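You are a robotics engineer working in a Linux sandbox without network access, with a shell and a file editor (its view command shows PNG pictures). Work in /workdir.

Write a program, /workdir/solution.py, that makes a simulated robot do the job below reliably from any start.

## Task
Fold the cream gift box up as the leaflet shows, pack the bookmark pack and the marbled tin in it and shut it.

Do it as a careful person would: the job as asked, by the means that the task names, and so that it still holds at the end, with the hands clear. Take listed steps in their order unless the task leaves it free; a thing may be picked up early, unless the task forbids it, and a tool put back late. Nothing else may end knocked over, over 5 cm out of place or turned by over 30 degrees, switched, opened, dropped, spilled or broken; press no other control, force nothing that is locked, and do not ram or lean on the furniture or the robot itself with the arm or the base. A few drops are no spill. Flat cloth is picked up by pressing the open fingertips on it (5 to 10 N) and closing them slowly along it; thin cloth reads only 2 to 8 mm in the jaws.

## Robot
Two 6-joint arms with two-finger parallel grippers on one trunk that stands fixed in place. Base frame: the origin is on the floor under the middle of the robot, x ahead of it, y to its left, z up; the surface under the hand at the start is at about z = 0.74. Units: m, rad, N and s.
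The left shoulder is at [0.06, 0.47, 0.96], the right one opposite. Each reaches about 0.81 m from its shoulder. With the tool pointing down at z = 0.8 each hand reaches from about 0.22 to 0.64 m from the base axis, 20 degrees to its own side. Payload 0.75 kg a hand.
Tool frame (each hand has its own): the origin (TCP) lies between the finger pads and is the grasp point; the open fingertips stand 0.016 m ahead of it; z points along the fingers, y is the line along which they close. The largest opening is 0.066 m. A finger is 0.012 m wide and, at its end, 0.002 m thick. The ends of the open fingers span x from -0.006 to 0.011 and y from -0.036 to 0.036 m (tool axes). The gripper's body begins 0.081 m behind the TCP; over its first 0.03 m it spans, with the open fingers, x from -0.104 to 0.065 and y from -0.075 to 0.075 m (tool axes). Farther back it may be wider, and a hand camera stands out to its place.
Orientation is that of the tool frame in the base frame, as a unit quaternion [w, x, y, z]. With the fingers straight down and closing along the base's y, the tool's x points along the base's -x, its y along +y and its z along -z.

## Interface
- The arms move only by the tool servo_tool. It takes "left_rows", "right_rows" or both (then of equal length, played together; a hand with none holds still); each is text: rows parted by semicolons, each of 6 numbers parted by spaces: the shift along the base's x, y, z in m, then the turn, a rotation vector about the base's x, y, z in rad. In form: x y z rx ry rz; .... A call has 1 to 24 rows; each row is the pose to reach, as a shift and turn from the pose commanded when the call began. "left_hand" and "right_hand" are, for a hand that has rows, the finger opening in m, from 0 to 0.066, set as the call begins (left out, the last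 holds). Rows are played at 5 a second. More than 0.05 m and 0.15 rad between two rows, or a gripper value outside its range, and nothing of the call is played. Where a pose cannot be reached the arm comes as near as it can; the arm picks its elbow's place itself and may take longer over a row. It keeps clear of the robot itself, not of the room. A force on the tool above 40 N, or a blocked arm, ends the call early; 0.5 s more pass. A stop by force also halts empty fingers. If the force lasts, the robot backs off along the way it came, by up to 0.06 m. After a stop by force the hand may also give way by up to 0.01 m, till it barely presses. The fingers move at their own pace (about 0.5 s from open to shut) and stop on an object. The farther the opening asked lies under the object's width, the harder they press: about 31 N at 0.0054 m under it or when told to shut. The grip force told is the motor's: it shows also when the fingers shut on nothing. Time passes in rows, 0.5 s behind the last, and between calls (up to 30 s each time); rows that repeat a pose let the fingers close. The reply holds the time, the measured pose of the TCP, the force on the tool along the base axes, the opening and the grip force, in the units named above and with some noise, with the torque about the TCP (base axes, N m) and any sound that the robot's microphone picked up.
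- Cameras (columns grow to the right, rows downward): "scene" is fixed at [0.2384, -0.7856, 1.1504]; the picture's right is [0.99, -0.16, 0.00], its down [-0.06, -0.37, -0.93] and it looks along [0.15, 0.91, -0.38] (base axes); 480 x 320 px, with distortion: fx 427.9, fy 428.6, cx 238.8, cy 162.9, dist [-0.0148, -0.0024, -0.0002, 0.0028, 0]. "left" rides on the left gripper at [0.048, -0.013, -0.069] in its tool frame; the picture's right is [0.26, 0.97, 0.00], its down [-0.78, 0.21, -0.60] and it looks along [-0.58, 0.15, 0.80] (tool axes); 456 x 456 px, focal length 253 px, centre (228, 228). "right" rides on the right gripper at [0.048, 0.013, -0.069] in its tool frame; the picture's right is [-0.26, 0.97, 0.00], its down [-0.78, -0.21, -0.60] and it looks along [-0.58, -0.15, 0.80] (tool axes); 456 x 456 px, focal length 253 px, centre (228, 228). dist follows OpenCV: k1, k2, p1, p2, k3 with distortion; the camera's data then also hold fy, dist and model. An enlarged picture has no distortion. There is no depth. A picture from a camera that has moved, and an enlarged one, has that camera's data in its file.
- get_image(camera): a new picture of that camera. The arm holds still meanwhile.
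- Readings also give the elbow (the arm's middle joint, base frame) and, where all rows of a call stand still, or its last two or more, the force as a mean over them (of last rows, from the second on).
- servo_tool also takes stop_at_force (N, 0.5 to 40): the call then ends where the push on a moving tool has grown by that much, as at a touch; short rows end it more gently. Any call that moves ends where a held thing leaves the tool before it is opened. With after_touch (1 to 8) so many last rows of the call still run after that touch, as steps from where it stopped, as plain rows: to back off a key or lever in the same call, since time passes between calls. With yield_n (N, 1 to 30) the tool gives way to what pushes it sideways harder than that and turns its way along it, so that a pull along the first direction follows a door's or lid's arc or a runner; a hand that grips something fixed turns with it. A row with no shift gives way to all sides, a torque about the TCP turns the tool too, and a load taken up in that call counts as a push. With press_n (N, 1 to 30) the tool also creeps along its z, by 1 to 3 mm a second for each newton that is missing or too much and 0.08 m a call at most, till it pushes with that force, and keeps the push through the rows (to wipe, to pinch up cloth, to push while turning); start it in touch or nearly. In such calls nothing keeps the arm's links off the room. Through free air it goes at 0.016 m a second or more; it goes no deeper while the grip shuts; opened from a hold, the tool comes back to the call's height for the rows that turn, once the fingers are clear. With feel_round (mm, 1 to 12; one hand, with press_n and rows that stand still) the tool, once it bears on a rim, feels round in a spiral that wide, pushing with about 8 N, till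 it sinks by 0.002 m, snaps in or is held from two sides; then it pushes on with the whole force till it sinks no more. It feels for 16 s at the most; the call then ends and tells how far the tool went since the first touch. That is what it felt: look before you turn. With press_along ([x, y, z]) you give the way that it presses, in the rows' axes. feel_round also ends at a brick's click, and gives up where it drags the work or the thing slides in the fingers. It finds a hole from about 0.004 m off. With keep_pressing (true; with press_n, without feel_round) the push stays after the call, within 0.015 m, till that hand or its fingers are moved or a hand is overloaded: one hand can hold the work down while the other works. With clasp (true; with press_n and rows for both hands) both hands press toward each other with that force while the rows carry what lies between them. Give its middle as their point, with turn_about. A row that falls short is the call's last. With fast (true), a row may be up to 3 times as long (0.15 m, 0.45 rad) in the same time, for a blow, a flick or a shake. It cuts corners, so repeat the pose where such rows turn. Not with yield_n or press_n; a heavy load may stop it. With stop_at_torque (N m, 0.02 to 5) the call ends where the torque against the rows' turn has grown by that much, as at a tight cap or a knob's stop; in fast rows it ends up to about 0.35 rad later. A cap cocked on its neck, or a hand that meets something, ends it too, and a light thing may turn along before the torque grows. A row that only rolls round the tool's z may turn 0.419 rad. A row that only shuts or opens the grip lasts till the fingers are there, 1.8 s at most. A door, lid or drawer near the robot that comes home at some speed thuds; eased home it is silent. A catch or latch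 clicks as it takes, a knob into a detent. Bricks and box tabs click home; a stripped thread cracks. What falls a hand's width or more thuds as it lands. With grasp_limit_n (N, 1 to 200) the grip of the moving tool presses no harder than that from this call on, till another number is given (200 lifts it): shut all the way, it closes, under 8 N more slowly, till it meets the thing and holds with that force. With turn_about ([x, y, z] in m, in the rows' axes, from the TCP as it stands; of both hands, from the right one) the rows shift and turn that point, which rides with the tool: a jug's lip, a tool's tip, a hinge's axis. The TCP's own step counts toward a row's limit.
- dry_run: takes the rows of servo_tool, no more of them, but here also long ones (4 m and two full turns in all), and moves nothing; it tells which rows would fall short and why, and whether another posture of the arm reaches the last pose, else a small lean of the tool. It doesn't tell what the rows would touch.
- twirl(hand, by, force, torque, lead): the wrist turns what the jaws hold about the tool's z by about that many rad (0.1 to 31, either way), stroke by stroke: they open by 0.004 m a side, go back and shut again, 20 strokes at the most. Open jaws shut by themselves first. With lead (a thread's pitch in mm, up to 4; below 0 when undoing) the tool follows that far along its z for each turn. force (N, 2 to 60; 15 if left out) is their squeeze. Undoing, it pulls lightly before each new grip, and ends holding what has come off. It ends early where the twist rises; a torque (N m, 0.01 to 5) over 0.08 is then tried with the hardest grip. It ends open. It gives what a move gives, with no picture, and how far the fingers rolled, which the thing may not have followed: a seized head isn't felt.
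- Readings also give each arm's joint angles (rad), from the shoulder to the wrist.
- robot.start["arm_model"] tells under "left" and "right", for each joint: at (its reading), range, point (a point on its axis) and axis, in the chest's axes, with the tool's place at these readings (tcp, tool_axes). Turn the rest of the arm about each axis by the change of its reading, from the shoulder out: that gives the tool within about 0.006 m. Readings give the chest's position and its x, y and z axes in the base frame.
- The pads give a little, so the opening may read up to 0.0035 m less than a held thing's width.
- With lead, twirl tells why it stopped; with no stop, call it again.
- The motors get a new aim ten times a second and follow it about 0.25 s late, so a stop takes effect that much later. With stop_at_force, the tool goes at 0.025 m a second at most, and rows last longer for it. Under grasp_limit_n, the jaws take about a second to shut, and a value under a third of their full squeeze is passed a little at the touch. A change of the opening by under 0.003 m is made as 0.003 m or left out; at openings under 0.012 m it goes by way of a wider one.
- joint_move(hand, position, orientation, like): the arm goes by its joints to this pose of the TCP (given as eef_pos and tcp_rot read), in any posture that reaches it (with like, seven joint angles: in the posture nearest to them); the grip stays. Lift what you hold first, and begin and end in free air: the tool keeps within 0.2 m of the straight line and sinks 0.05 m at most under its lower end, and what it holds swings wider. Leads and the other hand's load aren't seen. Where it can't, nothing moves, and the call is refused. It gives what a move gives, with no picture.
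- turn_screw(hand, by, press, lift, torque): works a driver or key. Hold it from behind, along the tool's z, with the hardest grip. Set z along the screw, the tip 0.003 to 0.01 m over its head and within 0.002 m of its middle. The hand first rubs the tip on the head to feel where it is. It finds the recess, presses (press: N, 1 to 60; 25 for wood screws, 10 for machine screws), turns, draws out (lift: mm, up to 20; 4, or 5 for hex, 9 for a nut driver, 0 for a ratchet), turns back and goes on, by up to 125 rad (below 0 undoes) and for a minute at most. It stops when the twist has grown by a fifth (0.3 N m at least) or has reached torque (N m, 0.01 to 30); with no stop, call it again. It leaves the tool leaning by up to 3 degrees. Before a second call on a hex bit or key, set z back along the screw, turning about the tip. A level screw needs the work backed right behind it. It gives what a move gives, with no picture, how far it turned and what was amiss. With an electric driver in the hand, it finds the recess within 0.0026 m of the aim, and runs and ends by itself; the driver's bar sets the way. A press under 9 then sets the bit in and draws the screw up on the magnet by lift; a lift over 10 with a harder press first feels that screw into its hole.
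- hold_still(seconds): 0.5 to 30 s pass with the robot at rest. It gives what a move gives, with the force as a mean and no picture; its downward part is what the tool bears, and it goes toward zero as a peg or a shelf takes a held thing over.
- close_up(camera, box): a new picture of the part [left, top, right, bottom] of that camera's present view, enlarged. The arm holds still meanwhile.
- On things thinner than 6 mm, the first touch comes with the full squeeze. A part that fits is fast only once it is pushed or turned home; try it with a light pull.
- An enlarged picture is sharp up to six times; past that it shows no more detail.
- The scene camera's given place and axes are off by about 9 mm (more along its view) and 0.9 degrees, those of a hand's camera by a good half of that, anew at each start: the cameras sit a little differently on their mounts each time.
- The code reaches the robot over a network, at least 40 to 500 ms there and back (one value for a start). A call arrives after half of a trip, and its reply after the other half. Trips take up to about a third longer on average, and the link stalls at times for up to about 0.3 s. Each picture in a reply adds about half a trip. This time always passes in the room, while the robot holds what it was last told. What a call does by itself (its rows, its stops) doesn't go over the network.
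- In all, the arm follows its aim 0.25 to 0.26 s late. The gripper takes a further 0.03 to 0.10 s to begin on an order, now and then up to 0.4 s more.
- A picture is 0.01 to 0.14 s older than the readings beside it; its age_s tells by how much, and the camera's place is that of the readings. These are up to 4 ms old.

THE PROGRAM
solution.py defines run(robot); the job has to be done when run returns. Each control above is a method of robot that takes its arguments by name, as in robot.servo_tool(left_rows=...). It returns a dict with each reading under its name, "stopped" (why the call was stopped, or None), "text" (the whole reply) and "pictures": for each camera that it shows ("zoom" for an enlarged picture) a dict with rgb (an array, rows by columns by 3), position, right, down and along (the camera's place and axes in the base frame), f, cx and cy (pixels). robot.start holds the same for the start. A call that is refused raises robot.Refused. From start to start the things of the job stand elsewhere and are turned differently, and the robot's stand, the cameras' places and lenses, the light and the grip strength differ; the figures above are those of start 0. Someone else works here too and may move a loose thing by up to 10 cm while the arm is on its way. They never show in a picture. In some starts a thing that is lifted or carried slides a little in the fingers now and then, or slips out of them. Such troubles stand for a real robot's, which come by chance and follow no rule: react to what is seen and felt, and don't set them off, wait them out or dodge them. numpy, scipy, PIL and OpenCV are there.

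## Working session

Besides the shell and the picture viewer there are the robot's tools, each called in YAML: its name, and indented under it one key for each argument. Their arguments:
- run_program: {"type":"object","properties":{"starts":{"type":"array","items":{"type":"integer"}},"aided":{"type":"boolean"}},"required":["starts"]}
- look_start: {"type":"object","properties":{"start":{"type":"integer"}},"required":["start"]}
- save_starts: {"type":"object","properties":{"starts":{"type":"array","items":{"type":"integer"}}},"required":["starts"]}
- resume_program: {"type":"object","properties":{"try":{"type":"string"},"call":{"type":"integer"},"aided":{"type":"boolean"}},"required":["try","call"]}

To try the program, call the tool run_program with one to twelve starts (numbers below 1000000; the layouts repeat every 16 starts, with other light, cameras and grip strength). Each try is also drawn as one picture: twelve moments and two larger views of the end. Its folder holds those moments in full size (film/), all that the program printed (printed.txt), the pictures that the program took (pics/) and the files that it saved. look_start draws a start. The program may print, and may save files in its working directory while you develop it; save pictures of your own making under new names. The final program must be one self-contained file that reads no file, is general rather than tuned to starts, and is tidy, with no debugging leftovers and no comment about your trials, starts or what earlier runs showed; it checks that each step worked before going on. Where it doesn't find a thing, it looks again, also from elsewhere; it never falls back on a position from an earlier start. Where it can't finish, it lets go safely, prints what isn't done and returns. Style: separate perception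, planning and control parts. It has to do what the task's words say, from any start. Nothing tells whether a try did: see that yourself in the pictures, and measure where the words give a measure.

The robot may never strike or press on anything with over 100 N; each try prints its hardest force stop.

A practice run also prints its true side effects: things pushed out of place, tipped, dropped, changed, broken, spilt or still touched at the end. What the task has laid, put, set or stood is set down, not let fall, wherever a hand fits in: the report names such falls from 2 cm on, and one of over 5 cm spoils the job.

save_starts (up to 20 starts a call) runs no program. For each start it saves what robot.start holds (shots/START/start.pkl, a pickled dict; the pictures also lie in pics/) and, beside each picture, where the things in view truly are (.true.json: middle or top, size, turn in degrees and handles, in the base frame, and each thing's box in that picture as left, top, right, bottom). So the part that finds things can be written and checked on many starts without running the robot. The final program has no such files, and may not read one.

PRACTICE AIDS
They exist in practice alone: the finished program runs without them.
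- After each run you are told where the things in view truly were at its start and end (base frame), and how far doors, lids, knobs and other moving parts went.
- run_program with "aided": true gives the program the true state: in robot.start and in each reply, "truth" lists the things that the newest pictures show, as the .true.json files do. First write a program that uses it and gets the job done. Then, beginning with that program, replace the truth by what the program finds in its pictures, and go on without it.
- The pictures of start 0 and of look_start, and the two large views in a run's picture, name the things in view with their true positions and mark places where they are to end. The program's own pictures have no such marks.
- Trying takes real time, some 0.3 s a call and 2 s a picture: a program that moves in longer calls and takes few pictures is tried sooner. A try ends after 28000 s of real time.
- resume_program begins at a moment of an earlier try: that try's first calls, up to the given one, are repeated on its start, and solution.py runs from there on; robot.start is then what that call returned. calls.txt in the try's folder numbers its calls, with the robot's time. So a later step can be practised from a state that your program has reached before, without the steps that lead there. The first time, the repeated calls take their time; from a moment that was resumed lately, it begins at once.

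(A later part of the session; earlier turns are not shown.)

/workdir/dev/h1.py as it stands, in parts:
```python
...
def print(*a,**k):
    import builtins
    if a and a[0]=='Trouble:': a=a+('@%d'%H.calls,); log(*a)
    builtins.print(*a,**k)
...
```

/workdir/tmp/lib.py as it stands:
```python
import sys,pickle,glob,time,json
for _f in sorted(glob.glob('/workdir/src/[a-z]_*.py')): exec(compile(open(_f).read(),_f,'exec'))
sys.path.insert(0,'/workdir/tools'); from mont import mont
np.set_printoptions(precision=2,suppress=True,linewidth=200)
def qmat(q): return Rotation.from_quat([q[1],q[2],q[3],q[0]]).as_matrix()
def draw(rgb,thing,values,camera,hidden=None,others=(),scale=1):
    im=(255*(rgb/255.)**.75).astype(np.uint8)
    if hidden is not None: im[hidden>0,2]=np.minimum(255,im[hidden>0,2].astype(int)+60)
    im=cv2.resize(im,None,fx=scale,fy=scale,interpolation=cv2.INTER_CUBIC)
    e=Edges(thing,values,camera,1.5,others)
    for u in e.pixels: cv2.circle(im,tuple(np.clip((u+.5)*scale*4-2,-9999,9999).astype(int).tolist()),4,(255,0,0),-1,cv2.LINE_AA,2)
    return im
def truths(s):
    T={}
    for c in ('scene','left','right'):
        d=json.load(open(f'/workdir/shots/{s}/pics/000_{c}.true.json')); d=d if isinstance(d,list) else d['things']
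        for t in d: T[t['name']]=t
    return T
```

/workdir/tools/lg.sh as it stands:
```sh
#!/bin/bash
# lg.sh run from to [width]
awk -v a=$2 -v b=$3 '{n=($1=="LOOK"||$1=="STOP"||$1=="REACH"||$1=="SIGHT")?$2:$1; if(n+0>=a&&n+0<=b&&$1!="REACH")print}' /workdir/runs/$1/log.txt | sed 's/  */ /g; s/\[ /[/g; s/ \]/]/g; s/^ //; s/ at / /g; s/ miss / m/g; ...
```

```bash
cd /workdir; for r in 063_start28 063_start26 063_start18 063_start16 063_start22 062_start1 062_start12; do a=$(grep "== STEP 4 " runs/$r/log.txt | awk '{print $NF}'); b=$(grep "== STEP 5 " runs/$r/log.txt | awk '{print $NF}'); echo "$r"; tools/lg.sh $r $((a+1)) $b 400 | python3 -c "
import sys,re
o=[]
for l in sys.stdin:
    m=re.search(r'ri=(\S+)',l); i=re.search(r' in=(\S+)',l); w=re.search(r' w(\d+)',l)
    s=(m.group(1) if m else '0')+(','+i.group(1) if i else '')
    o.append('\n   L['+s+']' if l.startswith('LOOK') else s+'w'+w.group(1) if w else '')
print(' '.join(o))"; done
```

```text
063_start28
0w65 0w65 
   L[0] 0w43 0w43 0w43 0w43 0w65 
   L[0] 0w65 0w65 
   L[0] 0w65 0w65 0w57 22,14w47 5w63 5w63 5w63 
   L[5/5~3] 5w63 5w65 6w55 28,20w47 8,3w63 8,3w65 8,3w65 
   L[11/8~3,-1/3~2]
063_start26
0w66 0w66 
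   L[0] 0w66 0w65 0w58 25,15w52 6w65 6w65 6w65 
   L[7/6~3] 6w65 6w66 6w59 36,14w48 14w63 14w63 14w63 
   L[15/14~2]
063_start18
0w66 0w66 
   L[0] 0w43 0w43 0w43 0w43 0w66 
   L[0] 0w66 0w66 
   L[0] 0w66 0w66 0w57 25,14w50 7w66 7w66 7w66 
   L[6/7~3] 7w66 7w66 7w59 39,13w51 15w65 15w65 15w65 
   L[14/15~2]
063_start16
0w66 0w66 
   L[0] 0w66 0w66 0w58 4w31 4w49 4w65 4w65 
   L[4/4~3] 4w65 4w65 4w60 26,15w50 6w65 6w65 6w65 
   L[9/6~3]
063_start22
0w66 0w66 
   L[0] 0w66 0w65 0w59 5w0 5w49 5w65 5w65 
   L[6/5~3] 5w65 5w65 6w58 31,17w47 9w63 9w63 9w63 
   L[11/9~3]
062_start1
0w65 0w65 0w66 0w66 
   L[0] 0w66 0w66 0w59 26,14w52 9w66 9w66 9w66 
   L[8/9~3]
062_start12
0w65 0w65 
   L[0] 0w43 0w43 0w43 0w43 0w65 
   L[0] 0w65 0w65 
   L[0] 0w65 0w65 0w60 26,15w54 8w65 8w65 8w65 
   L[8/8~3]
```

```bash
cd /workdir; tools/lg.sh 063_start26 314 365 175 | sed 's/box ok/ok/; s/tries=[0-9]* cpu[0-9.]* //' | cut -c1-165
```

```text
LOOK 314 r ok=0 q=0.53 n=158 spot [415.3 -0.8 -2.3] d[0.8 -0.7 0.1] bias [0. 0. 0.] err [-8. -0.6 0.2] ri=15/12~2 ns=81/83~1 nfe=-11/-6~1 nbe=90/90~2 fs=85/
315 t478 R n18 [47.1 -140.7 228.9] m[1. 0.4 2.] w66.0 F[-10. -6. -2.] | ri=12 ns=83 nfe=-6 nbe=90 fs=84 ffe=-8
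316 t480 R n3 [46.5 -141.1 207.] m[0.4 0.1 2.2] w66.0 F[1. -0. 5.] | ri=12 ns=83 nfe=-6 nbe=90 fs=84 ffe=-8 fbe=88
LOOK 317 r ok=1 q=0.64 n=332 spot [415.6 0.4 -2.5] d[1.1 0.5 -0.1] bias [-0.4 -0.4 -1.3] err [-7.7 0.5 0.] ri=15/12~1 ns=81/83~2 nfe=-11/-6~1 nbe=90/90~2 fs
318 t484 R n19 [-98. -103.6 97.4] m[1.6 0.8 0.4] w40.0 F[6. 8. -2.] | ri=12 ns=83 nfe=-6 nbe=90 fs=84 ffe=-8
319 t485 R n3 [-97.4 -104.3 74.5] m[2.2 0.1 -0.5] w40.0 F[0. 0. 4.] | ri=12 ns=83 nfe=-6 nbe=90 fs=84 ffe=-8 fbe=88
320 t488 L n12 [0.7 106.5 39.3] m[0.7 0.5 0.3] w59.8 F[-7. 4. 4.] | ri=12 ns=83 nfe=-6 nbe=90 fbe=88
321 t490 L n3 [1.5 107.1 17.] m[1.5 1.1 0.] w59.8 F[-5. 3. 4.] | ri=12 ns=83 nfe=-6 nbe=90 fbe=88
322 t491 L n4 [1.1 106.7 5.5] m[1.1 0.7 0.5] w59.8 F[-2. 3. 18.] | ri=12 ns=83 nfe=-6 nbe=90 fbe=88
323 t492 R n3 [-104.3 -105.5 31.1] m[1.9 -1. 1.1] w30.0 F[0. 1. 3.] | ri=12 ns=83 nfe=-6 nbe=90 fbe=88
324 t493 R n3 [-98.5 -104.5 30.7] m[3.4 -0.1 0.7] w5.0 F[-3. -5. 3.] | ri=12 ns=82 nfe=-6 nbe=90 fbe=88
325 t495 R n17 [-78.1 -103.8 30.6] m[-23. -61.6 0.6] w4.0 F[2. 1. 0.] | ri=12 ns=89 nfe=14 nbe=90 fbe=88
STOP 325 row 4 (right hand): the held thing left the tool; the commanded pose 
326 t498 L n14 [1.3 106.7 5.3] m[1.3 0.7 0.3] w59.8 F[-3. 3. 21.] R n14 [-59.1 -41.1 30.7] m[-4. 1.1 0.7] w4.2 F[-6. -11. 2.] | ri=12 ns=85 nfe=124 nbe=90 fbe=88
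327 t502 R n12 [-62.7 -32.1 29.2] m[-0.9 1.4 -0.8] w4.0 F[-5. -11. 2.] | ri=12 ns=83 nfe=136 nbe=90 fbe=88
328 t504 R n9 [-52.3 -75.1 27.7] m[-1.4 -1. -2.3] w4.0 F[7. 12. -4.] | ri=12 ns=81 nfe=74 nbe=90 fbe=88
329 t505 R n4 [-55. -75. 73.2] m[-1.7 -0.8 -1.8] w25.0 F[1. 1. -6.] | ri=12 ns=81 nfe=74 nbe=90 fbe=88
330 t507 R n4 [-68.3 -98.3 95.4] m[-1.4 -1.1 -1.6] w40.0 F[6. 10. -2.] | ri=12 ns=81 nfe=74 nbe=90 fbe=88
331 t508 R n3 [-68. -99. 73.2] m[-1.1 -1.7 -1.8] w40.0 F[0. 1. 3.] | ri=12 ns=81 nfe=74 nbe=90 fbe=88
LOOK 332 r ok=0 q=0.53 n=69 spot [417.9 -1.8 -2.9] d[2.2 -2.2 -0.4] bias [-0.4 -0.4 -1.3] err [-5.3 -1.2 -0.5] ri=15/12~2 ns=82/81~1 nfe=7/74~1 nbe=90/90~2 
333 t511 R n4 [-44.7 -83.2 210.9] m[1.5 -1.5 4.4] w66.0 F[2. 3. -4.] | ns=81 nfe=74 nbe=90 fs=84 ffe=-8 fbe=88
334 t512 R n3 [-45.1 -84. 184.8] m[1.1 -2.2 0.2] w66.0 F[1. 0. 4.] | ns=81 nfe=74 nbe=90 fs=84 fbe=88
LOOK 335 r ok=1 q=0.59 n=162 spot [415.8 -0.6 -2.5] d[0.2 -1. 0.] bias [0. 0.1 0.1] err [-7.4 0.2 0.] ns=82/81~1 nfe=1/74~2 nbe=90/90~2 fs=85/84~1 fbe=88/88
336 t514 R n3 [-70.5 -95.1 97.8] m[-3.7 2.2 0.8] w40.0 F[-7. -8. 1.] | ri=12 in=2 ns=81 nfe=74 nbe=90 fbe=88
337 t516 R n3 [-69.3 -95.9 74.7] m[-2.4 1.3 -0.3] w40.0 F[1. 1. 4.] | ri=12 in=2 ns=81 nfe=74 nbe=90 fbe=88
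338 t518 R n7 [-97.5 -104.8 29.5] m[-0.9 0.3 -0.5] w30.0 F[1. 2. 3.] | ri=12 in=2 ns=81 nfe=74 nbe=90 fbe=88
339 t519 R n3 [-92.7 -104.7 29.2] m[-0.1 0.4 -0.8] w4.3 F[-5. -7. 2.] | ri=12 in=2 ns=81 nfe=74 nbe=90 fbe=88
340 t522 R n15 [-58.1 -39.2 31.7] m[-3. 3. 1.7] w4.3 F[-6. -12. 2.] | ri=12 in=2 ns=76 nfe=138 nbe=90 fbe=88
341 t525 R n12 [-63.1 -30.8 30.4] m[-1.3 2.7 0.4] w4.3 F[-5. -8. 2.] | ri=12 in=2 ns=75 nfe=147 nbe=90 fbe=88
342 t528 R n9 [-51.8 -72.9 29.2] m[-0.9 1.3 -0.8] w4.3 F[8. 11. -5.] | ri=12 in=2 ns=74 nfe=100 nbe=90 fbe=88
343 t529 R n4 [-52.9 -72.7 74.2] m[0.2 1.5 -0.8] w25.3 F[1. 1. -6.] | ri=12 in=2 ns=74 nfe=85 nbe=90 fbe=88
344 t530 R n3 [-64.3 -91.8 95.9] m[-0.9 2.6 -1.1] w40.4 F[7. 10. -2.] | ri=12 in=2 ns=74 nfe=84 nbe=90 fbe=88
345 t532 R n3 [-64. -94.1 74.8] m[-0.7 0.3 -0.2] w40.4 F[0. 1. 4.] | ri=12 in=2 ns=74 nfe=84 nbe=90 fbe=88
LOOK 346 r ok=0 q=0.54 n=74 spot [413.5 -1.5 -3.1] d[-2.3 -0.9 -0.6] bias [0. 0.1 0.1] err [-9.6 -0.9 -0.7] ri=15/12~2 in=-1/2~1 ns=81/74~1 nfe=85/84~1 nbe=
347 t534 R n4 [-44.1 -80.1 207.7] m[-0.4 -0.3 1.1] w66.0 F[6. 7. -1.] | in=2 ns=74 nfe=84 nbe=90 fs=84 fbe=88
348 t535 R n3 [-44.7 -78.5 183.9] m[-1. 1.2 -0.6] w66.0 F[-1. 0. 4.] | in=2 ns=74 nfe=84 nbe=90 fs=84 fbe=88
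LOOK 349 r ok=1 q=0.58 n=168 spot [414.7 -0.7 -2.5] d[-1.1 -0.2 0.] bias [0. 0. -1.] err [-8.5 0. 0.] in=-1/2~1 ns=77/74~2 nfe=8/84~3 nbe=90/90~1 fs=84/84~1
350 t538 R n3 [-66.6 -92. 96.8] m[-3.3 2.4 -0.2] w40.0 F[-7. -8. 0.] | ri=12 in=2 ns=74 nfe=84 nbe=90 fbe=88
351 t539 R n3 [-65.4 -92.8 74.2] m[-2. 1.5 -0.8] w40.0 F[-0. 1. 4.] | ri=12 in=2 ns=74 nfe=84 nbe=90 fbe=88
352 t541 R n7 [-95.6 -102.3 30.1] m[-1.4 2.4 0.1] w30.0 F[1. 1. 4.] | ri=12 in=2 ns=74 nfe=84 nbe=90 fbe=88
353 t542 R n3 [-90.4 -101.9 28.9] m[-1.5 2.9 -1.1] w9.5 F[-3. -4. 2.] | ri=12 in=2 ns=74 nfe=84 nbe=90 fbe=88
354 t545 R n14 [-59.3 -37.5 30.5] m[-4.2 4.7 0.5] w4.6 F[-6. -10. 1.] | ri=12 in=2 ns=71 nfe=138 nbe=90 fbe=88
355 t548 R n12 [-63.9 -31.6 30.2] m[-2.1 1.9 0.2] w4.6 F[-3. -7. 1.] | ri=12 in=2 ns=67 nfe=142 nbe=90 fbe=88
356 t551 R n9 [-53. -72.5 29.5] m[-2. 1.7 -0.5] w4.8 F[7. 12. -5.] | ri=12 in=2 ns=70 nfe=100 nbe=90 fbe=88
357 t552 R n4 [-55.2 -73.7 73.8] m[-0.9 0.5 -1.2] w24.8 F[1. 1. -6.] | ri=12 in=2 ns=72 nfe=85 nbe=90 fbe=88
358 t553 R n3 [-63.3 -91. 96.8] m[-1.8 1.6 -0.2] w39.8 F[6. 10. -3.] | ri=12 in=2 ns=72 nfe=84 nbe=90 fbe=88
359 t555 R n3 [-62.6 -91. 74.6] m[-1.1 1.6 -0.4] w39.8 F[0. 2. 4.] | ri=12 in=2 ns=72 nfe=84 nbe=90 fbe=88
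LOOK 360 r ok=0 q=0.53 n=77 spot [413. -1.6 -3.] d[-1.7 -0.8 -0.5] bias [0. 0. -1.] err [-10.2 -1. -0.5] ri=15/12~2 in=-1/2~1 ns=79/72~1 nfe=85/84~1 nbe=90/
361 t557 R n4 [-44.7 -77.7 202.3] m[-2.2 0.8 -4.3] w65.8 F[5. 6. -2.] | in=2 ns=72 nfe=84 nbe=90 fs=84 fbe=88
362 t558 R n3 [-44.4 -76.4 183.3] m[-1.9 2.1 -1.3] w65.8 F[1. 1. 3.] | in=2 ns=72 nfe=84 nbe=90 fs=84 fbe=88
LOOK 363 r ok=1 q=0.60 n=169 spot [414.8 -1. -2.6] d[0.1 -0.2 -0.1] bias [-0. 0. -0.9] err [-8.4 -0.2 -0.1] in=-1/2~1 ns=74/72~1 nfe=4/84~3 nbe=90/90~1 fs=8
364 t560 R n3 [-65.2 -88.3 97.7] m[-3.7 4.3 0.7] w39.8 F[-6. -8. 0.] | ri=12 in=2 ns=72 nfe=84 nbe=90 fbe=88
365 t562 R n3 [-64.8 -89.5 76.1] m[-3.3 3.1 1.1] w39.8 F[1. 1. 3.] | ri=12 in=2 ns=72 nfe=84 nbe=90 fbe=88
```

```bash
cd /workdir; python3 tools/lv.py 063_start26:317 063_start26:332 063_start26:335 063_start26:346 063_start26:349 063_start26:314; grep SIGHT runs/063_start26/log.txt | cut -c1-90; cat tools/lv.py
```

```text
SIGHT 6 l True [503.8 136.6 163.6] [504.5 130.8 163.8]
SIGHT 9 l True [503.3 138.7 164.6] [504.6 130.9 163.9]
SIGHT 12 l True [502.9 137.3 164.5] [504.5 130.8 163.8]
SIGHT 15 l True [503.1 139.  164.7] [504.5 130.8 163.8]
SIGHT 18 l True [503.2 138.3 164.6] [504.6 130.9 163.9]
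SIGHT 29 r True [498.6 132.4 163.8] [504.6 130.9 163.9]
SIGHT 32 r True [494.3 126.9 163.1] [504.5 130.8 163.8]
SIGHT 35 r False [494.3 126.9 163.1] [504.5 130.8 163.8]
SIGHT 38 r True [497.9 131.4 163.8] [504.6 130.9 163.9]
SIGHT 41 r True [497.7 131.2 163.8] [504.5 130.8 163.8]
SIGHT 103 r True [442.4 151.8   2.6] [448.5 154.2   3.1]
SIGHT 106 r True [442.3 151.7   2.7] [448.5 154.2   3.1]
SIGHT 109 r True [442.2 151.5   2.7] [448.5 154.4   3.2]
SIGHT 114 l True [442.2 152.6   2.8] [448.5 154.2   3.1]
SIGHT 117 l True [440.8 153.8   2.9] [448.5 154.2   3.1]
SIGHT 120 l True [441.3 153.9   2.8] [448.5 154.4   3.2]
# lv.py run:call ... -> tmp/lv.png ; red = fit
exec(open('/workdir/tmp/lib.py').read())
class Un(pickle.Unpickler):
    def persistent_load(s,n): return globals()[n]
MAKE={'box':make_box,'bookmark pack':make_pack,'tin':make_tin}
def load(a):
    r,c=a.split(':'); d=Un(open('/workdir/runs/%s/look%03d.pkl'%(r,int(c)),'rb')).load()
    t=MAKE[d['name']](); t.values,t.doubts=d['prior'][0].copy(),d['prior'][1].copy(); t.level=d['level']; O=[]
    for n,v,l in d['others']:
        o=MAKE[n](); o.values=v; o.level=l; O.append(o)
    v=View({'rgb':d['rgb']},d['camera']); v.hidden=d['hidden']
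    return d,t,O,v
if __name__=='__main__':
    ims=[]
    for a in sys.argv[1:]:
        d,t,O,v=load(a); f=d['fit']
        im=draw(d['rgb'],t,f.values,f.camera,d['hidden'],O); cv2.putText(im,'%s q%.2f'%(a[-12:],quality(f)),(4,16),0,.55,(255,255,0),2); ims.append(im)
    while len(ims)%min(3,len(ims)): ims.append(ims[0]*0)
    n=min(3,len(ims)); from PIL import Image
    Image.fromarray(np.vstack([np.hstack(ims[i:i+n]) for i in range(0,len(ims),n)])).save('/workdir/tmp/lv.png')
```

View /workdir/tmp/lv.png

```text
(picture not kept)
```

```bash
cd /workdir; sed -n 1,290p src/c_perception.py
```

```text
# ======================================================================================
# Perception
# ======================================================================================

TABLE_CODE, SHADED_CODE = colour_code([COLOURS['table'], COLOURS['shaded']])

# The corners of one finger, in the tool frame, with y counted from its inner face.
FINGER = np.array([(x, y, z) for z, x_range, thickness in ((17, (-4, 9), 3), (-20, (-18, 23), 18),
                                                           (-50, (-30, 35), 30))
                   for x in x_range for y in (-1, thickness)], float)
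# The outline of an open finger's end, as the hand's camera sees it.
FINGERTIP = np.array([(15.3, 43.3, -14), (9.5, 32.1, 13.7), (.2, 31.6, 12.7), (-9, 34, -14)])


class Camera:
    """A pinhole. The columns of `axes` are the picture's right, its down and the line of sight."""

    def __init__(self, position, axes, focal=250., centre=(0., 0.)):
        self.position, self.axes, self.focal, self.centre = position, axes, focal, np.array(centre)

    def project(self, points):
        seen = (points - self.position) @ self.axes
        depth = np.where(seen[..., 2:] > 5, seen[..., 2:], np.nan)
        return self.centre + self.focal * seen[..., :2] / depth

    def rays(self, pixels):
        return unit(np.c_[(pixels - self.centre) / self.focal, np.ones(len(pixels))]) @ self.axes.T

    def moved(self, twist):
        return Camera(self.position + twist[:3], rotation(twist[3:]) @ self.axes, self.focal, self.centre)


def stated_camera(picture):
    """The camera of a picture, placed as the robot reads it."""
    left, _, right = np.linalg.svd(np.array([picture['right'], picture['down'], picture['along']]).T)
    return Camera(1000 * np.array(picture['position']), left @ right, picture['f'],
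                  (picture['cx'] - .5, picture['cy'] - .5))


class View:
    """A picture, its camera, and which of its pixels the robot itself hides."""

    def __init__(self, picture, camera):
        self.camera = camera
        self.code = colour_code(picture['rgb'])
        self.hidden = np.zeros(self.code.shape[:2], np.uint8)
        self.blurred = {}

    def hide_fingers(self, tcp, turn, opening):
        for sign in (1, -1):
            pixels = self.camera.project((FINGER + [0, opening / 2, 0]) * [1, sign, 1] @ turn.T + tcp)
            pixels = pixels[np.isfinite(pixels[:, 0])].astype(np.int32)
            cv2.fillConvexPoly(self.hidden, cv2.convexHull(pixels), 1)

    def hide_balls(self, centres, radii):
        depths = (centres - self.camera.position) @ self.camera.axes[:, 2]
        for pixel, radius, depth in zip(self.camera.project(centres), radii, depths):
            if depth > radius:
                cv2.circle(self.hidden, tuple(int(v) for v in pixel), int(self.camera.focal * radius / depth), 1, -1)

    def colours(self, pixels, blur):
        """Colour codes at a two-dimensional array of pixels; NaN where nothing is seen."""
        if not pixels.size:
            return np.zeros(pixels.shape[:2] + (3,))
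        blur = round(2 * blur) / 2 + .2
        if blur not in self.blurred:
            self.blurred[blur] = cv2.GaussianBlur(self.code, (0, 0), blur)
            self.blurred[blur][cv2.dilate(self.hidden, np.ones((int(2 * blur) + 3,) * 2)) > 0] = np.nan
        pixels = np.clip(np.nan_to_num(pixels, nan=-9), -9, 9999).astype(np.float32)
        return cv2.remap(self.blurred[blur], pixels, None, cv2.INTER_LINEAR, borderValue=(np.nan,) * 3)


def render(pieces, eye, rays):
    """How far each ray gets among the (slab, frame) pieces, and the colour code that it meets."""
    depths, codes = np.full(len(rays), np.inf), np.tile(TABLE_CODE, (len(rays), 1))
    for slab, (axes, origin) in pieces:
        depth, face = slab.first_hit((eye - origin) @ axes, rays @ axes)
        nearer = depth < depths
        shade = slab.is_card * np.clip(1 - 1.2 * slab.normals @ axes[2], 0, 1)
        palette = slab.codes + shade[:, None] * (SHADED_CODE - slab.codes)
        depths[nearer], codes[nearer] = depth[nearer], palette[face[nearer]]
    return depths, codes


class Edges:
    """The points on a thing's edges at which a camera should see a change of colour, `reach`
    pixels to either side."""

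    def __init__(self, thing, values, camera, reach, others=()):
        frames = thing.frames(values)
        pieces = list(zip(thing.slabs, frames))
        pieces += [piece for other in others for piece in zip(other.slabs, other.frames())]
        points = thing.edge_points(values)
        tangents = np.vstack([slab.tangents @ axes.T for slab, (axes, _) in zip(thing.slabs, frames)])
        pixels = camera.project(points)
        runs = np.nan_to_num(camera.project(points + tangents) - pixels)
        pixels, normals = np.nan_to_num(pixels), unit(runs[:, ::-1] * [1, -1])
        probes = np.vstack([pixels, pixels - reach * normals, pixels + reach * normals])
        depths, codes = render(pieces, camera.position, camera.rays(probes))
        distances = np.linalg.norm(points - camera.position, axis=1)
        contrast = np.subtract(*np.split(codes, 3)[1:])
        strength = np.linalg.norm(contrast, axis=1)
        foreshortening = np.linalg.norm(runs, axis=1) * distances / camera.focal
        self.chosen = (depths[:len(points)] > distances - 1.5) & (strength > .25) & (foreshortening > .3)
        parts = np.concatenate([[slab.part] * len(slab.points) for slab in thing.slabs])
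        self.points, self.pixels, self.normals, self.parts, self.strength, self.contrast = (
            array[self.chosen] for array in (points, pixels, normals, parts, strength, unit(contrast)))

    def responses(self, view, offsets, reach):
        """How much of the expected change of colour shows at each offset across each edge."""
        side = lambda shift: view.colours(
            self.pixels[:, None] + (offsets + shift)[:, None] * self.normals[:, None], reach * .4)
        change = np.einsum('nok,nk->no', side(-reach) - side(reach), self.contrast)
        return change / self.strength[:, None]


def evidence(responses):
    """Edges that show count for a guess, edges that are missing count against it."""
    return np.nansum(np.clip(responses, -.3, .8) - .2, -1)


class Template:
    """Pairs of points to either side of a thing's edges, for coarse searches in steps of `step`."""

    def __init__(self, thing, values, eye, step, most, others=()):
        self.step, self.middle = step, to_world(values[:3], [0, 0, 0])[0]
        sight = unit(self.middle - eye)
        right = unit(np.cross(sight, [0, 1, 0]))
        camera = Camera(eye, np.stack([right, np.cross(sight, right), sight], 1), np.linalg.norm(self.middle - eye))
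        edges = Edges(thing, values, camera, .8 * step, others)
        sparse = slice(None, None, 1 + len(edges.points) // most)
        rays = [camera.rays(edges.pixels + sign * .8 * step * edges.normals) for sign in (-1, 1)]
        self.sides = [(eye + ray * (edges.points[:, 2:] - eye[2]) / ray[:, 2:])[sparse] for ray in rays]
        self.expected = (edges.contrast / edges.strength[:, None])[sparse]

    def best(self, guesses, place, views):
        """The guess that the pictures bear out best. `place` moves points as guesses say."""
        scores = np.zeros(len(guesses))
        for start in range(0, len(guesses), 4000):
            chunk = slice(start, start + 4000)
            sides = [place(guesses[chunk], side) for side in self.sides]
            for view in views:
                blur = .35 * self.step * view.camera.focal / np.linalg.norm(self.middle - view.camera.position)
                first, second = (view.colours(view.camera.project(side), blur) for side in sides)
                scores[chunk] += evidence(np.einsum('snk,nk->sn', first - second, self.expected))
        return guesses[scores.argmax()]


def steps_up_to(limit, size):
    return size * np.arange(-np.ceil(limit / size), np.ceil(limit / size) + 1)


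def search_spot(thing, values, views, span, turn_span, step, others=()):
    """The best spot within `span` and `turn_span` of the given one."""
    eye = views[0].camera.position if span < 150 else to_world(values[:3], 600 * UP)[0]
    template = Template(thing, values, eye, step, 200 if span > 50 else 600, others)
    shifts = steps_up_to(span, step)
    turns = steps_up_to(min(turn_span, thing.turn_limit), step / DEG / thing.radius)
    place = lambda spots, points: to_world(spots, to_local(values[:3], points))
    return template.best(values[:3] + grid(shifts, shifts, turns), place, views)


def search_camera(thing, view, span):
    """The camera, turned by up to `span` about each of its axes so that the thing shows best."""
    eye = view.camera.position
    template = Template(thing, thing.values, eye, 8, 200)
    turns = steps_up_to(span * DEG, 7 / np.linalg.norm(template.middle - eye))
    guesses = grid(turns, turns, steps_up_to(span * DEG, 2 * DEG)) @ view.camera.axes.T
    best = template.best(guesses, lambda turns, points: eye + (points - eye) @ rotation(turns), [view])
    return view.camera.moved(np.r_[0, 0, 0, best])


def search_angle(thing, values, crease, view, others):
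    """The angle of one crease, within its doubt, that the picture bears out best."""
    k = thing.index[crease]
    angles = thing.values[k] + np.arange(-2.5 * thing.doubts[k], 2.5 * thing.doubts[k] + 1, 2.5)
    scores = []
    for angle in angles:
        edges = Edges(thing, np.r_[values[:k], angle, values[k + 1:]], view.camera, 2, others)
        best = np.max(edges.responses(view, np.arange(-2., 2.5), 2), 1)
        scores.append(evidence(best - .15) - .5 * ((angle - thing.values[k]) / thing.doubts[k]) ** 2)
    return angles[np.argmax(scores)]


Fit = namedtuple('Fit', 'values doubts camera camera_covariance seen matched')


def refine(thing, values, view, camera_doubts, radii, others=()):
    """Draws the thing's edges onto those of the picture, by moving the thing and the camera as
    far as their doubts allow. `radii` tells how many pixels off to look, round by round."""
    count = len(values)
    prior = np.r_[thing.values, np.zeros(6)]
    firmness = np.r_[thing.doubts, camera_doubts] ** -2.
    state = np.r_[values, np.zeros(6)]
    for radius in radii:
        camera = view.camera.moved(state[count:])
        reach = max(1.5, radius / 3)
        edges = Edges(thing, state[:count], camera, reach, others)
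        offsets = np.arange(-radius - .5, radius + .6, .5)
        responses = edges.responses(view, offsets, reach)
        seen = np.isfinite(responses[:, abs(offsets) <= 2.5]).all(1)
        responses = np.nan_to_num(responses)
        peaks = 1 + np.argmax((responses * np.exp(-.5 * (offsets / radius) ** 2))[:, 1:-1], 1)
        before, peak, after = (responses[np.arange(len(peaks)), peaks + k] for k in (-1, 0, 1))
        found = offsets[peaks] + .25 * np.clip((after - before) / np.maximum(2 * peak - before - after, 1e-3), -1, 1)
        trust = seen * np.clip(2.5 * peak - .3, 0, 1) * np.minimum(edges.strength, 1)
        across = lambda shift: np.sum((camera.project(edges.points + shift) - edges.pixels) * edges.normals, 1)
        gradient = np.nan_to_num(np.stack([across(axis) for axis in np.eye(3)], 1))
        motions = [thing.edge_points(state[:count] + change)[edges.chosen] - edges.points for change in .1 * np.eye(count)]
        jacobian = np.c_[np.einsum('pnk,nk->np', 10 * np.array(motions), gradient), -gradient,
                         -np.cross(edges.points - camera.position, gradient)]
        change, scale = np.zeros(count + 6), max(.8, radius / 3)
        for _ in range(6):
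            misfit = found - jacobian @ change
            weights = trust / (1 + (misfit / scale) ** 2) ** 2 / (2 * scale) ** 2
            covariance = np.linalg.inv(jacobian.T @ (jacobian * weights[:, None]) + np.diag(firmness))
            change = covariance @ (jacobian.T @ (weights * found) + firmness * (prior - state))
        state += change
    matched = seen & (peak > .25) & (abs(misfit) < 1.3)
    return Fit(state[:count], np.sqrt(np.diag(covariance))[:count], view.camera.moved(state[count:]),
               covariance[count:, count:], edges.parts[seen], edges.parts[matched])


def quality(fit):
    """The share of the edges in view that were found where the fit puts them."""
    return len(fit.matched) / (len(fit.seen) + 8)


# How far a camera may be off: its place, and its turn in rad.
CALIBRATED = np.array([2., 2., 2., .005, .005, .004])
UNCALIBRATED = np.array([15., 15., 15., .08, .08, .08])


def locate(thing, view, span, turn_span, others=()):
    """Fits a thing that lies within `span` and `turn_span` of its last spot to a calibrated picture."""
    values = thing.values.copy()
    for step in [step for step in (18, 9) if span > 8 * step] + [3]:
        values[:3] = search_spot(thing, values, [view], span, turn_span, step, others)
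        span, turn_span = 1.3 * step, 1.3 * step / DEG / thing.radius
    for crease, k in thing.index.items():
        if thing.doubts[k] > 2.5:
            values[k] = search_angle(thing, values, crease, view, others)
    return refine(thing, values, view, CALIBRATED, (5, 3, 2, 2), others)


def camera_by_fingers(pictures, camera):
    """Where a hand's camera sits in the tool frame, told by the outline of the open fingers."""
    brightness = np.mean([colour_code(picture['rgb'])[..., 0] for picture in pictures], 0)
    points, outward = [], []
    for outline in (FINGERTIP, FINGERTIP * [1, -1, 1]):
        pixels = camera.project(outline)
        for k in range(3):
            normal = unit((pixels[k + 1] - pixels[k])[::-1] * [1, -1])
            points.append(np.linspace(outline[k], outline[k + 1], 12)[2:-2])
            outward += [normal * np.sign(normal @ (pixels[k] - pixels.mean(0)))] * 8
    shift = np.zeros(3)
    for span, step, blur in ((18, 2, 3), (3, .6, 1.2), (.6, .2, .8)):
        shifts = shift + grid(*[steps_up_to(span, step)] * 3)
        pixels, blurred = camera.project(np.vstack(points) - shifts[:, None]), cv2.GaussianBlur(brightness, (0, 0), blur)
        outside, inside = (cv2.remap(blurred, np.float32(pixels + side * blur * np.array(outward)), None, cv2.INTER_LINEAR)
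                           for side in (1, -1))
        shift = shifts[np.minimum(outside - inside, 1).sum(1).argmax()]
    return camera.position + shift


class HandEye:
    """Where a hand and its camera truly are. `errors` holds each joint's offset, how that grows
    with its angle, and the camera's turn on its mount; `bias` is what the latest look adds."""

    SPREAD = np.r_[.02, .02, .02, .04, .04, .07, .01, .01, .01, .004, .008, .002, .01, .01, .01]
    USUAL_JOINTS = np.array([0., .6, 1.1, 0., 1.3, 0.])

    def __init__(self, hand, tcp, turn, camera):
        self.hand, self.errors, self.bias = hand, np.zeros(len(self.SPREAD)), np.zeros(3)
        self.mount = Camera((camera.position - tcp) @ turn, turn.T @ camera.axes, camera.focal, camera.centre)
        self.camera_place = self.mount.position

    def joints_of(self, stated):
        turn = stated.axes @ self.mount.axes.T
        return joints_for(self.hand, stated.position - turn @ self.mount.position, turn)

    def offsets(self, joints):
        return self.errors[:6] + self.errors[6:12] * (joints - self.USUAL_JOINTS)

    def tool(self, joints):
        return tool_pose(self.hand, joints + self.offsets(joints))

    def camera(self, joints):
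        (tcp, turn), tilt = self.tool(joints), rotation(self.errors[12:])
        return Camera(tcp + turn @ (TIP + tilt @ (self.camera_place - TIP)), turn @ tilt @ self.mount.axes,
```

```bash
cd /workdir; f(){ tools/lg.sh $1 $2 $3 250 | sed 's/box ok/ok/; s/tries=[0-9]* cpu[0-9.]* //; s/ nbe=[^ ]*//; s/ fbe=[^ ]*//; s/ t[0-9]* / /; s/bias [^]]*] //' | cut -c1-160; }; f 063_start28 286 311; echo; f 063_start16 312 342
```

```text
286 L n3 [-0.4 3.2 18.3] m[-0.4 -1.8 1.3] w30.1 F[-5. 5. 4.] | ri=8 in=3 ns=84 nfe=72 fs=82 ffe=72
287 L n4 [-0.3 2.9 6.8] m[-0.3 -2.1 1.8] w30.1 F[0. 2. 16.] | ri=8 in=3 ns=85 nfe=72 fs=82 ffe=72
288 R n8 [-0.8 -153.4 30.1] m[-0.8 -1.8 -2.8] w0.0 F[-1. -3. -7.] | fr=8 ri=19 in=10 ns=85 nfe=72 fs=82 ffe=72
289 R n6 [0.2 -101.1 70.] m[0.2 0.2 0.2] w43.5 F[-6. -7. 3.] | fr=58 ri=29 in=15 ns=77 nfe=80 fs=76 ffe=79
290 R n4 [0.9 -71.1 71.5] m[0.9 -0.1 0.9] w43.7 F[-7. -6. 4.] | fr=81 ri=25 in=12 ns=76 nfe=87 fs=76 ffe=87
291 R n2 [0.8 -56.2 67.2] m[0.8 2.6 3.6] w44.2 F[-7. -7. 4.] | fr=92 ri=27 in=15 ns=77 nfe=96 fs=77 ffe=96
292 R n2 [0.6 -53.5 48.1] m[0.6 -0.2 -0.8] w44.5 F[-6. -5. 5.] | fr=87 ri=35 in=53 ns=80 nfe=90 fs=80 ffe=90
293 L n5 [-0.3 99.4 73.3] m[-0.3 -0.6 0.3] w30.1 F[7. -6. -5.] | fr=86 ri=35 in=58 ns=80 nfe=89 fs=80 ffe=89
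294 L n2 [-0.7 105.9 18.7] m[-0.7 -0.1 1.7] w60.0 F[-3. 4. 4.] | fr=86 ri=35 in=58 ns=80 nfe=89 fs=80 ffe=89
295 L n4 [-0.5 106.2 6.4] m[-0.5 0.2 1.4] w60.5 F[-4. 5. 20.] | fr=86 ri=35 in=58 ns=80 nfe=89 fs=80 ffe=89
296 R n2 [0.2 -53.4 41.9] m[0.2 -0.6 -0.2] w44.2 F[-7. -7. 7.] | fr=89 ri=33 in=71 ns=81 nfe=92 fs=81 ffe=92
297 R n3 [0.7 -51.7 39.3] m[0.7 0.8 3.6] w39.0 F[-8. -10. 10.] | fr=91 ri=31 in=85 ns=82 nfe=93 fs=82 ffe=93
298 R n2 [1. -52. 35.1] m[1. 4. 13.6] w29.1 F[-12. -16. 22.] | fr=91 ri=29 in=99 ns=83 nfe=92 fs=83 ffe=92
299 R n7 [1.3 -55.6 27.9] m[1.3 7.7 10.6] w21.8 F[-1. 1. 25.] | fr=91 ri=36 in=112 ns=85 nfe=91 fs=85 ffe=91
300 R n5 [0.9 -61.3 21.5] m[0.9 1.9 5.] w9.9 F[3. 5. 9.] | fr=91 ri=52 in=123 ba=-3 li=2 ns=87 nfe=90 fs=87 ffe=90
301 R n6 [1.1 -63. 20.6] m[1.1 0.3 3.2] w8.6 F[-2. -3. 11.] | fr=90 ri=59 in=120 ns=88 nfe=90 fs=88 ffe=90
302 R n7 [1.2 -62. 19.4] m[1.2 1.2 3.2] w9.8 F[6. 7. 11.] | fr=90 ri=59 in=120 ba=-7 li=5 ns=88 nfe=90 fs=88 ffe=90
303 R n7 [0.7 -63.4 18.7] m[0.7 -0.1 1.2] w8.6 F[-2. -4. 9.] | fr=90 ri=61 in=119 ns=88 nfe=90 fs=88 ffe=90
304 R n4 [-8.8 -64.3 3.9] m[-8.8 -1. -16.1] w24.2 F[11. 15. -6.] | fr=90 ri=53 in=118 ns=88 nfe=90 fs=88 ffe=90
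305 R n3 [-12.9 -53.9 60.4] m[-12.9 9.4 -11.8] w25.1 F[2. 9. -13.] | fr=90 ri=51 in=115 ba=3 li=18 ns=88 nfe=90 fs=88 ffe=90
306 L n3 [-3.1 105.8 70.7] m[-3.1 -0.2 -1.5] w60.0 F[4. -5. -6.] | fr=88 ri=45 in=106 ba=3 li=6 ns=88 nfe=89 fs=88 ffe=89
307 L n10 [-62.2 254.7 223.2] m[-2.5 -2.5 1.2] w65.9 F[2. -1. -5.] | fr=88 ri=45 in=106 ba=3 li=6 ns=88 nfe=89 fs=88 ffe=89
308 L n3 [-60.8 255.3 199.9] m[-1.2 -1.9 -0.1] w65.9 F[2. 0. 4.] | fr=88 ri=45 in=106 ba=3 ns=88 nfe=89 fs=88 ffe=89
309 R n4 [8. -83.3 228.8] m[1.4 -1.3 -2.8] w65.6 F[1. -0. -5.] | fr=51 ri=32 in=70 li=3 ns=84 nfe=82 fs=84 ffe=83
310 R n3 [7.7 -82.6 208.9] m[1.2 -0.6 -0.7] w65.6 F[-2. -1. 2.] | fr=51 ri=32 in=70 li=3 ns=84 nfe=82 fs=84 ffe=83
LOOK 311 r ok=1 q=0.85 n=197 spot [399. 2.2 2.] d[3.1 -12.1 0.6] err [-3.5 3.3 0.8] fr=49/51~2 ri=50/32~3 in=54/70~3 li=0/3~0 ns=86/84~1 nfe=86/82~2 fs=84/84~2 

312 L n3 [-2.6 5.5 17.1] m[-2.6 0.5 0.1] w29.6 F[-6. 6. 5.] | ri=7 ns=86 nfe=74 fs=84 ffe=69
313 L n4 [-1.2 4.6 5.8] m[-1.2 -0.4 0.8] w29.3 F[-2. 4. 19.] | ri=7 ns=87 nfe=74 fs=84 ffe=69
314 R n10 [-0.8 -151.4 35.4] m[-0.8 -1.4 -0.6] w0.0 F[-3. -5. -6.] | fr=8 ri=22 in=11 ns=88 nfe=74 fs=84 ffe=69
315 R n6 [-1. -99.9 69.5] m[-1. 1.4 -0.3] w44.1 F[-6. -7. 4.] | fr=58 ri=32 in=14 ns=79 nfe=81 fs=74 ffe=78
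316 R n4 [0.5 -72. 72.] m[0.5 -1. 1.4] w44.3 F[-6. -8. 4.] | fr=78 ri=30 in=12 ns=78 nfe=86 fs=74 ffe=86
317 R n2 [0.2 -55.3 65.4] m[0.2 3.5 1.8] w44.6 F[-6. -6. 5.] | fr=90 ri=33 in=14 ns=78 nfe=95 fs=75 ffe=98
318 R n2 [-0.3 -51.7 49.] m[-0.3 1.6 0.1] w45.0 F[-6. -4. 6.] | fr=88 ri=57 in=24 ns=83 nfe=94 fs=83 ffe=95
319 L n5 [-0.4 99.7 68.2] m[-0.4 -0.3 -4.8] w29.6 F[7. -5. -6.] | fr=86 ri=61 in=24 ns=83 nfe=92 fs=83 ffe=94
320 L n2 [1.8 106.5 17.9] m[1.8 0.5 0.9] w59.7 F[-1. 1. 3.] | fr=86 ri=61 in=24 ns=83 nfe=92 fs=83 ffe=94
321 L n4 [1.9 107. 6.9] m[1.9 1. 1.9] w59.5 F[-6. 5. 20.] | fr=86 ri=62 in=24 ns=84 nfe=92 fs=83 ffe=94
322 R n2 [-0.5 -54.3 39.6] m[-0.5 -1.5 -2.5] w44.9 F[-6. -5. 6.] | fr=84 ri=80 in=24 ns=88 nfe=89 fs=88 ffe=89
323 R n3 [-0.4 -53.4 35.8] m[-0.4 -1. 0.1] w39.0 F[-6. -8. 5.] | fr=86 ri=92 in=25 ns=90 nfe=89 fs=90 ffe=89
324 R n2 [-0.4 -56.2 22.7] m[-0.4 -0.2 1.2] w27.7 F[-2. -2. 6.] | fr=88 ri=96 in=51 ns=90 nfe=90 fs=90 ffe=90
325 R n7 [-0.8 -57.5 22.1] m[-0.8 5.8 4.9] w19.0 F[2. 6. 14.] | fr=90 ri=96 in=61 ns=90 nfe=90 fs=90 ffe=90
326 R n5 [-0.7 -58.5 23.3] m[-0.7 4.7 6.8] w16.6 F[6. 11. 2.] | fr=89 ri=94 in=65 ns=90 nfe=90 fs=90 ffe=90
327 R n6 [-1.3 -59.4 26.2] m[-1.3 3.8 8.7] w17.5 F[-7. -8. 5.] | fr=89 ri=94 in=66 ns=90 nfe=90 fs=90 ffe=90
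328 R n7 [-0.8 -61.9 25.4] m[-0.8 1.3 9.2] w10.1 F[2. 2. 10.] | fr=90 ri=70 in=109 ns=90 nfe=90 fs=88 ffe=90
329 R n7 [-1. -62.7 24.3] m[-1. 0.5 6.8] w9.4 F[-8. -11. 5.] | fr=90 ri=69 in=110 ns=89 nfe=90 fs=88 ffe=90
330 R n4 [1.9 -65.1 18.] m[1.9 -1.9 -2.] w24.4 F[8. 10. -5.] | fr=90 ri=70 in=108 ns=89 nfe=90 fs=88 ffe=90
331 R n3 [-2.4 -61.7 70.7] m[-2.4 1.5 -1.1] w24.4 F[1. 1. -6.] | fr=90 ri=70 in=108 ns=89 nfe=90 ffe=90
332 L n3 [-1.2 106.5 70.6] m[-1.2 0.5 -1.1] w59.7 F[7. -4. -6.] | fr=90 ri=70 in=108 ns=89 nfe=90 fs=88 ffe=90
333 L n10 [-69.4 256. 220.1] m[0.6 -1.7 -1.9] w65.7 F[7. -5. 0.] | fr=90 ri=70 in=108 ns=89 nfe=90 fs=88 ffe=90
334 L n3 [-72.2 255.9 198.7] m[-2.1 -1.8 -1.3] w65.7 F[-0. -1. 4.] | fr=90 ri=70 in=108 ns=89 nfe=90 fs=88 ffe=90
335 R n4 [8.3 -82.8 232.] m[1.2 -1.1 0.5] w66.0 F[1. 1. -5.] | fr=90 ri=70 in=108 ns=89 nfe=90 fs=88 ffe=90
336 R n3 [7.9 -81.3 210.2] m[0.8 0.4 0.6] w66.0 F[2. 1. 4.] | fr=90 ri=70 in=108 ns=89 nfe=90 fs=88 ffe=90
LOOK 337 r ok=1 q=0.84 n=129 spot [394. 11.4 -1.2] d[-0.9 0.5 0.] err [-5.4 2.5 0.8] fr=90/90~1 ri=80/70~5 in=98/108~5 ns=91/89~1 nfe=86/90~2 fs=87/88~2 ffe=86/
338 R n10 [-0.9 -59.9 86.8] m[-0.9 2.1 1.8] w60.1 F[1. 2. 4.] | fr=90 ri=70 in=108 ns=89 nfe=90 fs=88 ffe=90
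339 R n3 [-0.4 -59.7 64.3] m[-0.4 2.3 1.3] w60.1 F[1. 0. 3.] | fr=90 ri=70 in=108 ns=89 nfe=90 fs=88 ffe=90
340 R n4 [-0.6 -60.2 51.7] m[-0.6 1.8 0.7] w60.1 F[0. -2. 20.] | fr=90 ri=70 in=108 ns=89 nfe=90 fs=88 ffe=90
341 R n6 [-0.6 -60.3 51.6] m[-0.6 1.7 0.6] w60.1 F[2. 3. 27.] | fr=90 ri=70 in=108 ns=89 nfe=90 fs=88 ffe=90
342 R n3 [-0.9 -60.8 68.1] m[-0.9 1.2 -4.4] w60.1 F[-0. 1. -6.] | fr=90 ri=70 in=108 ns=89 nfe=90 fs=88 ffe=90
```

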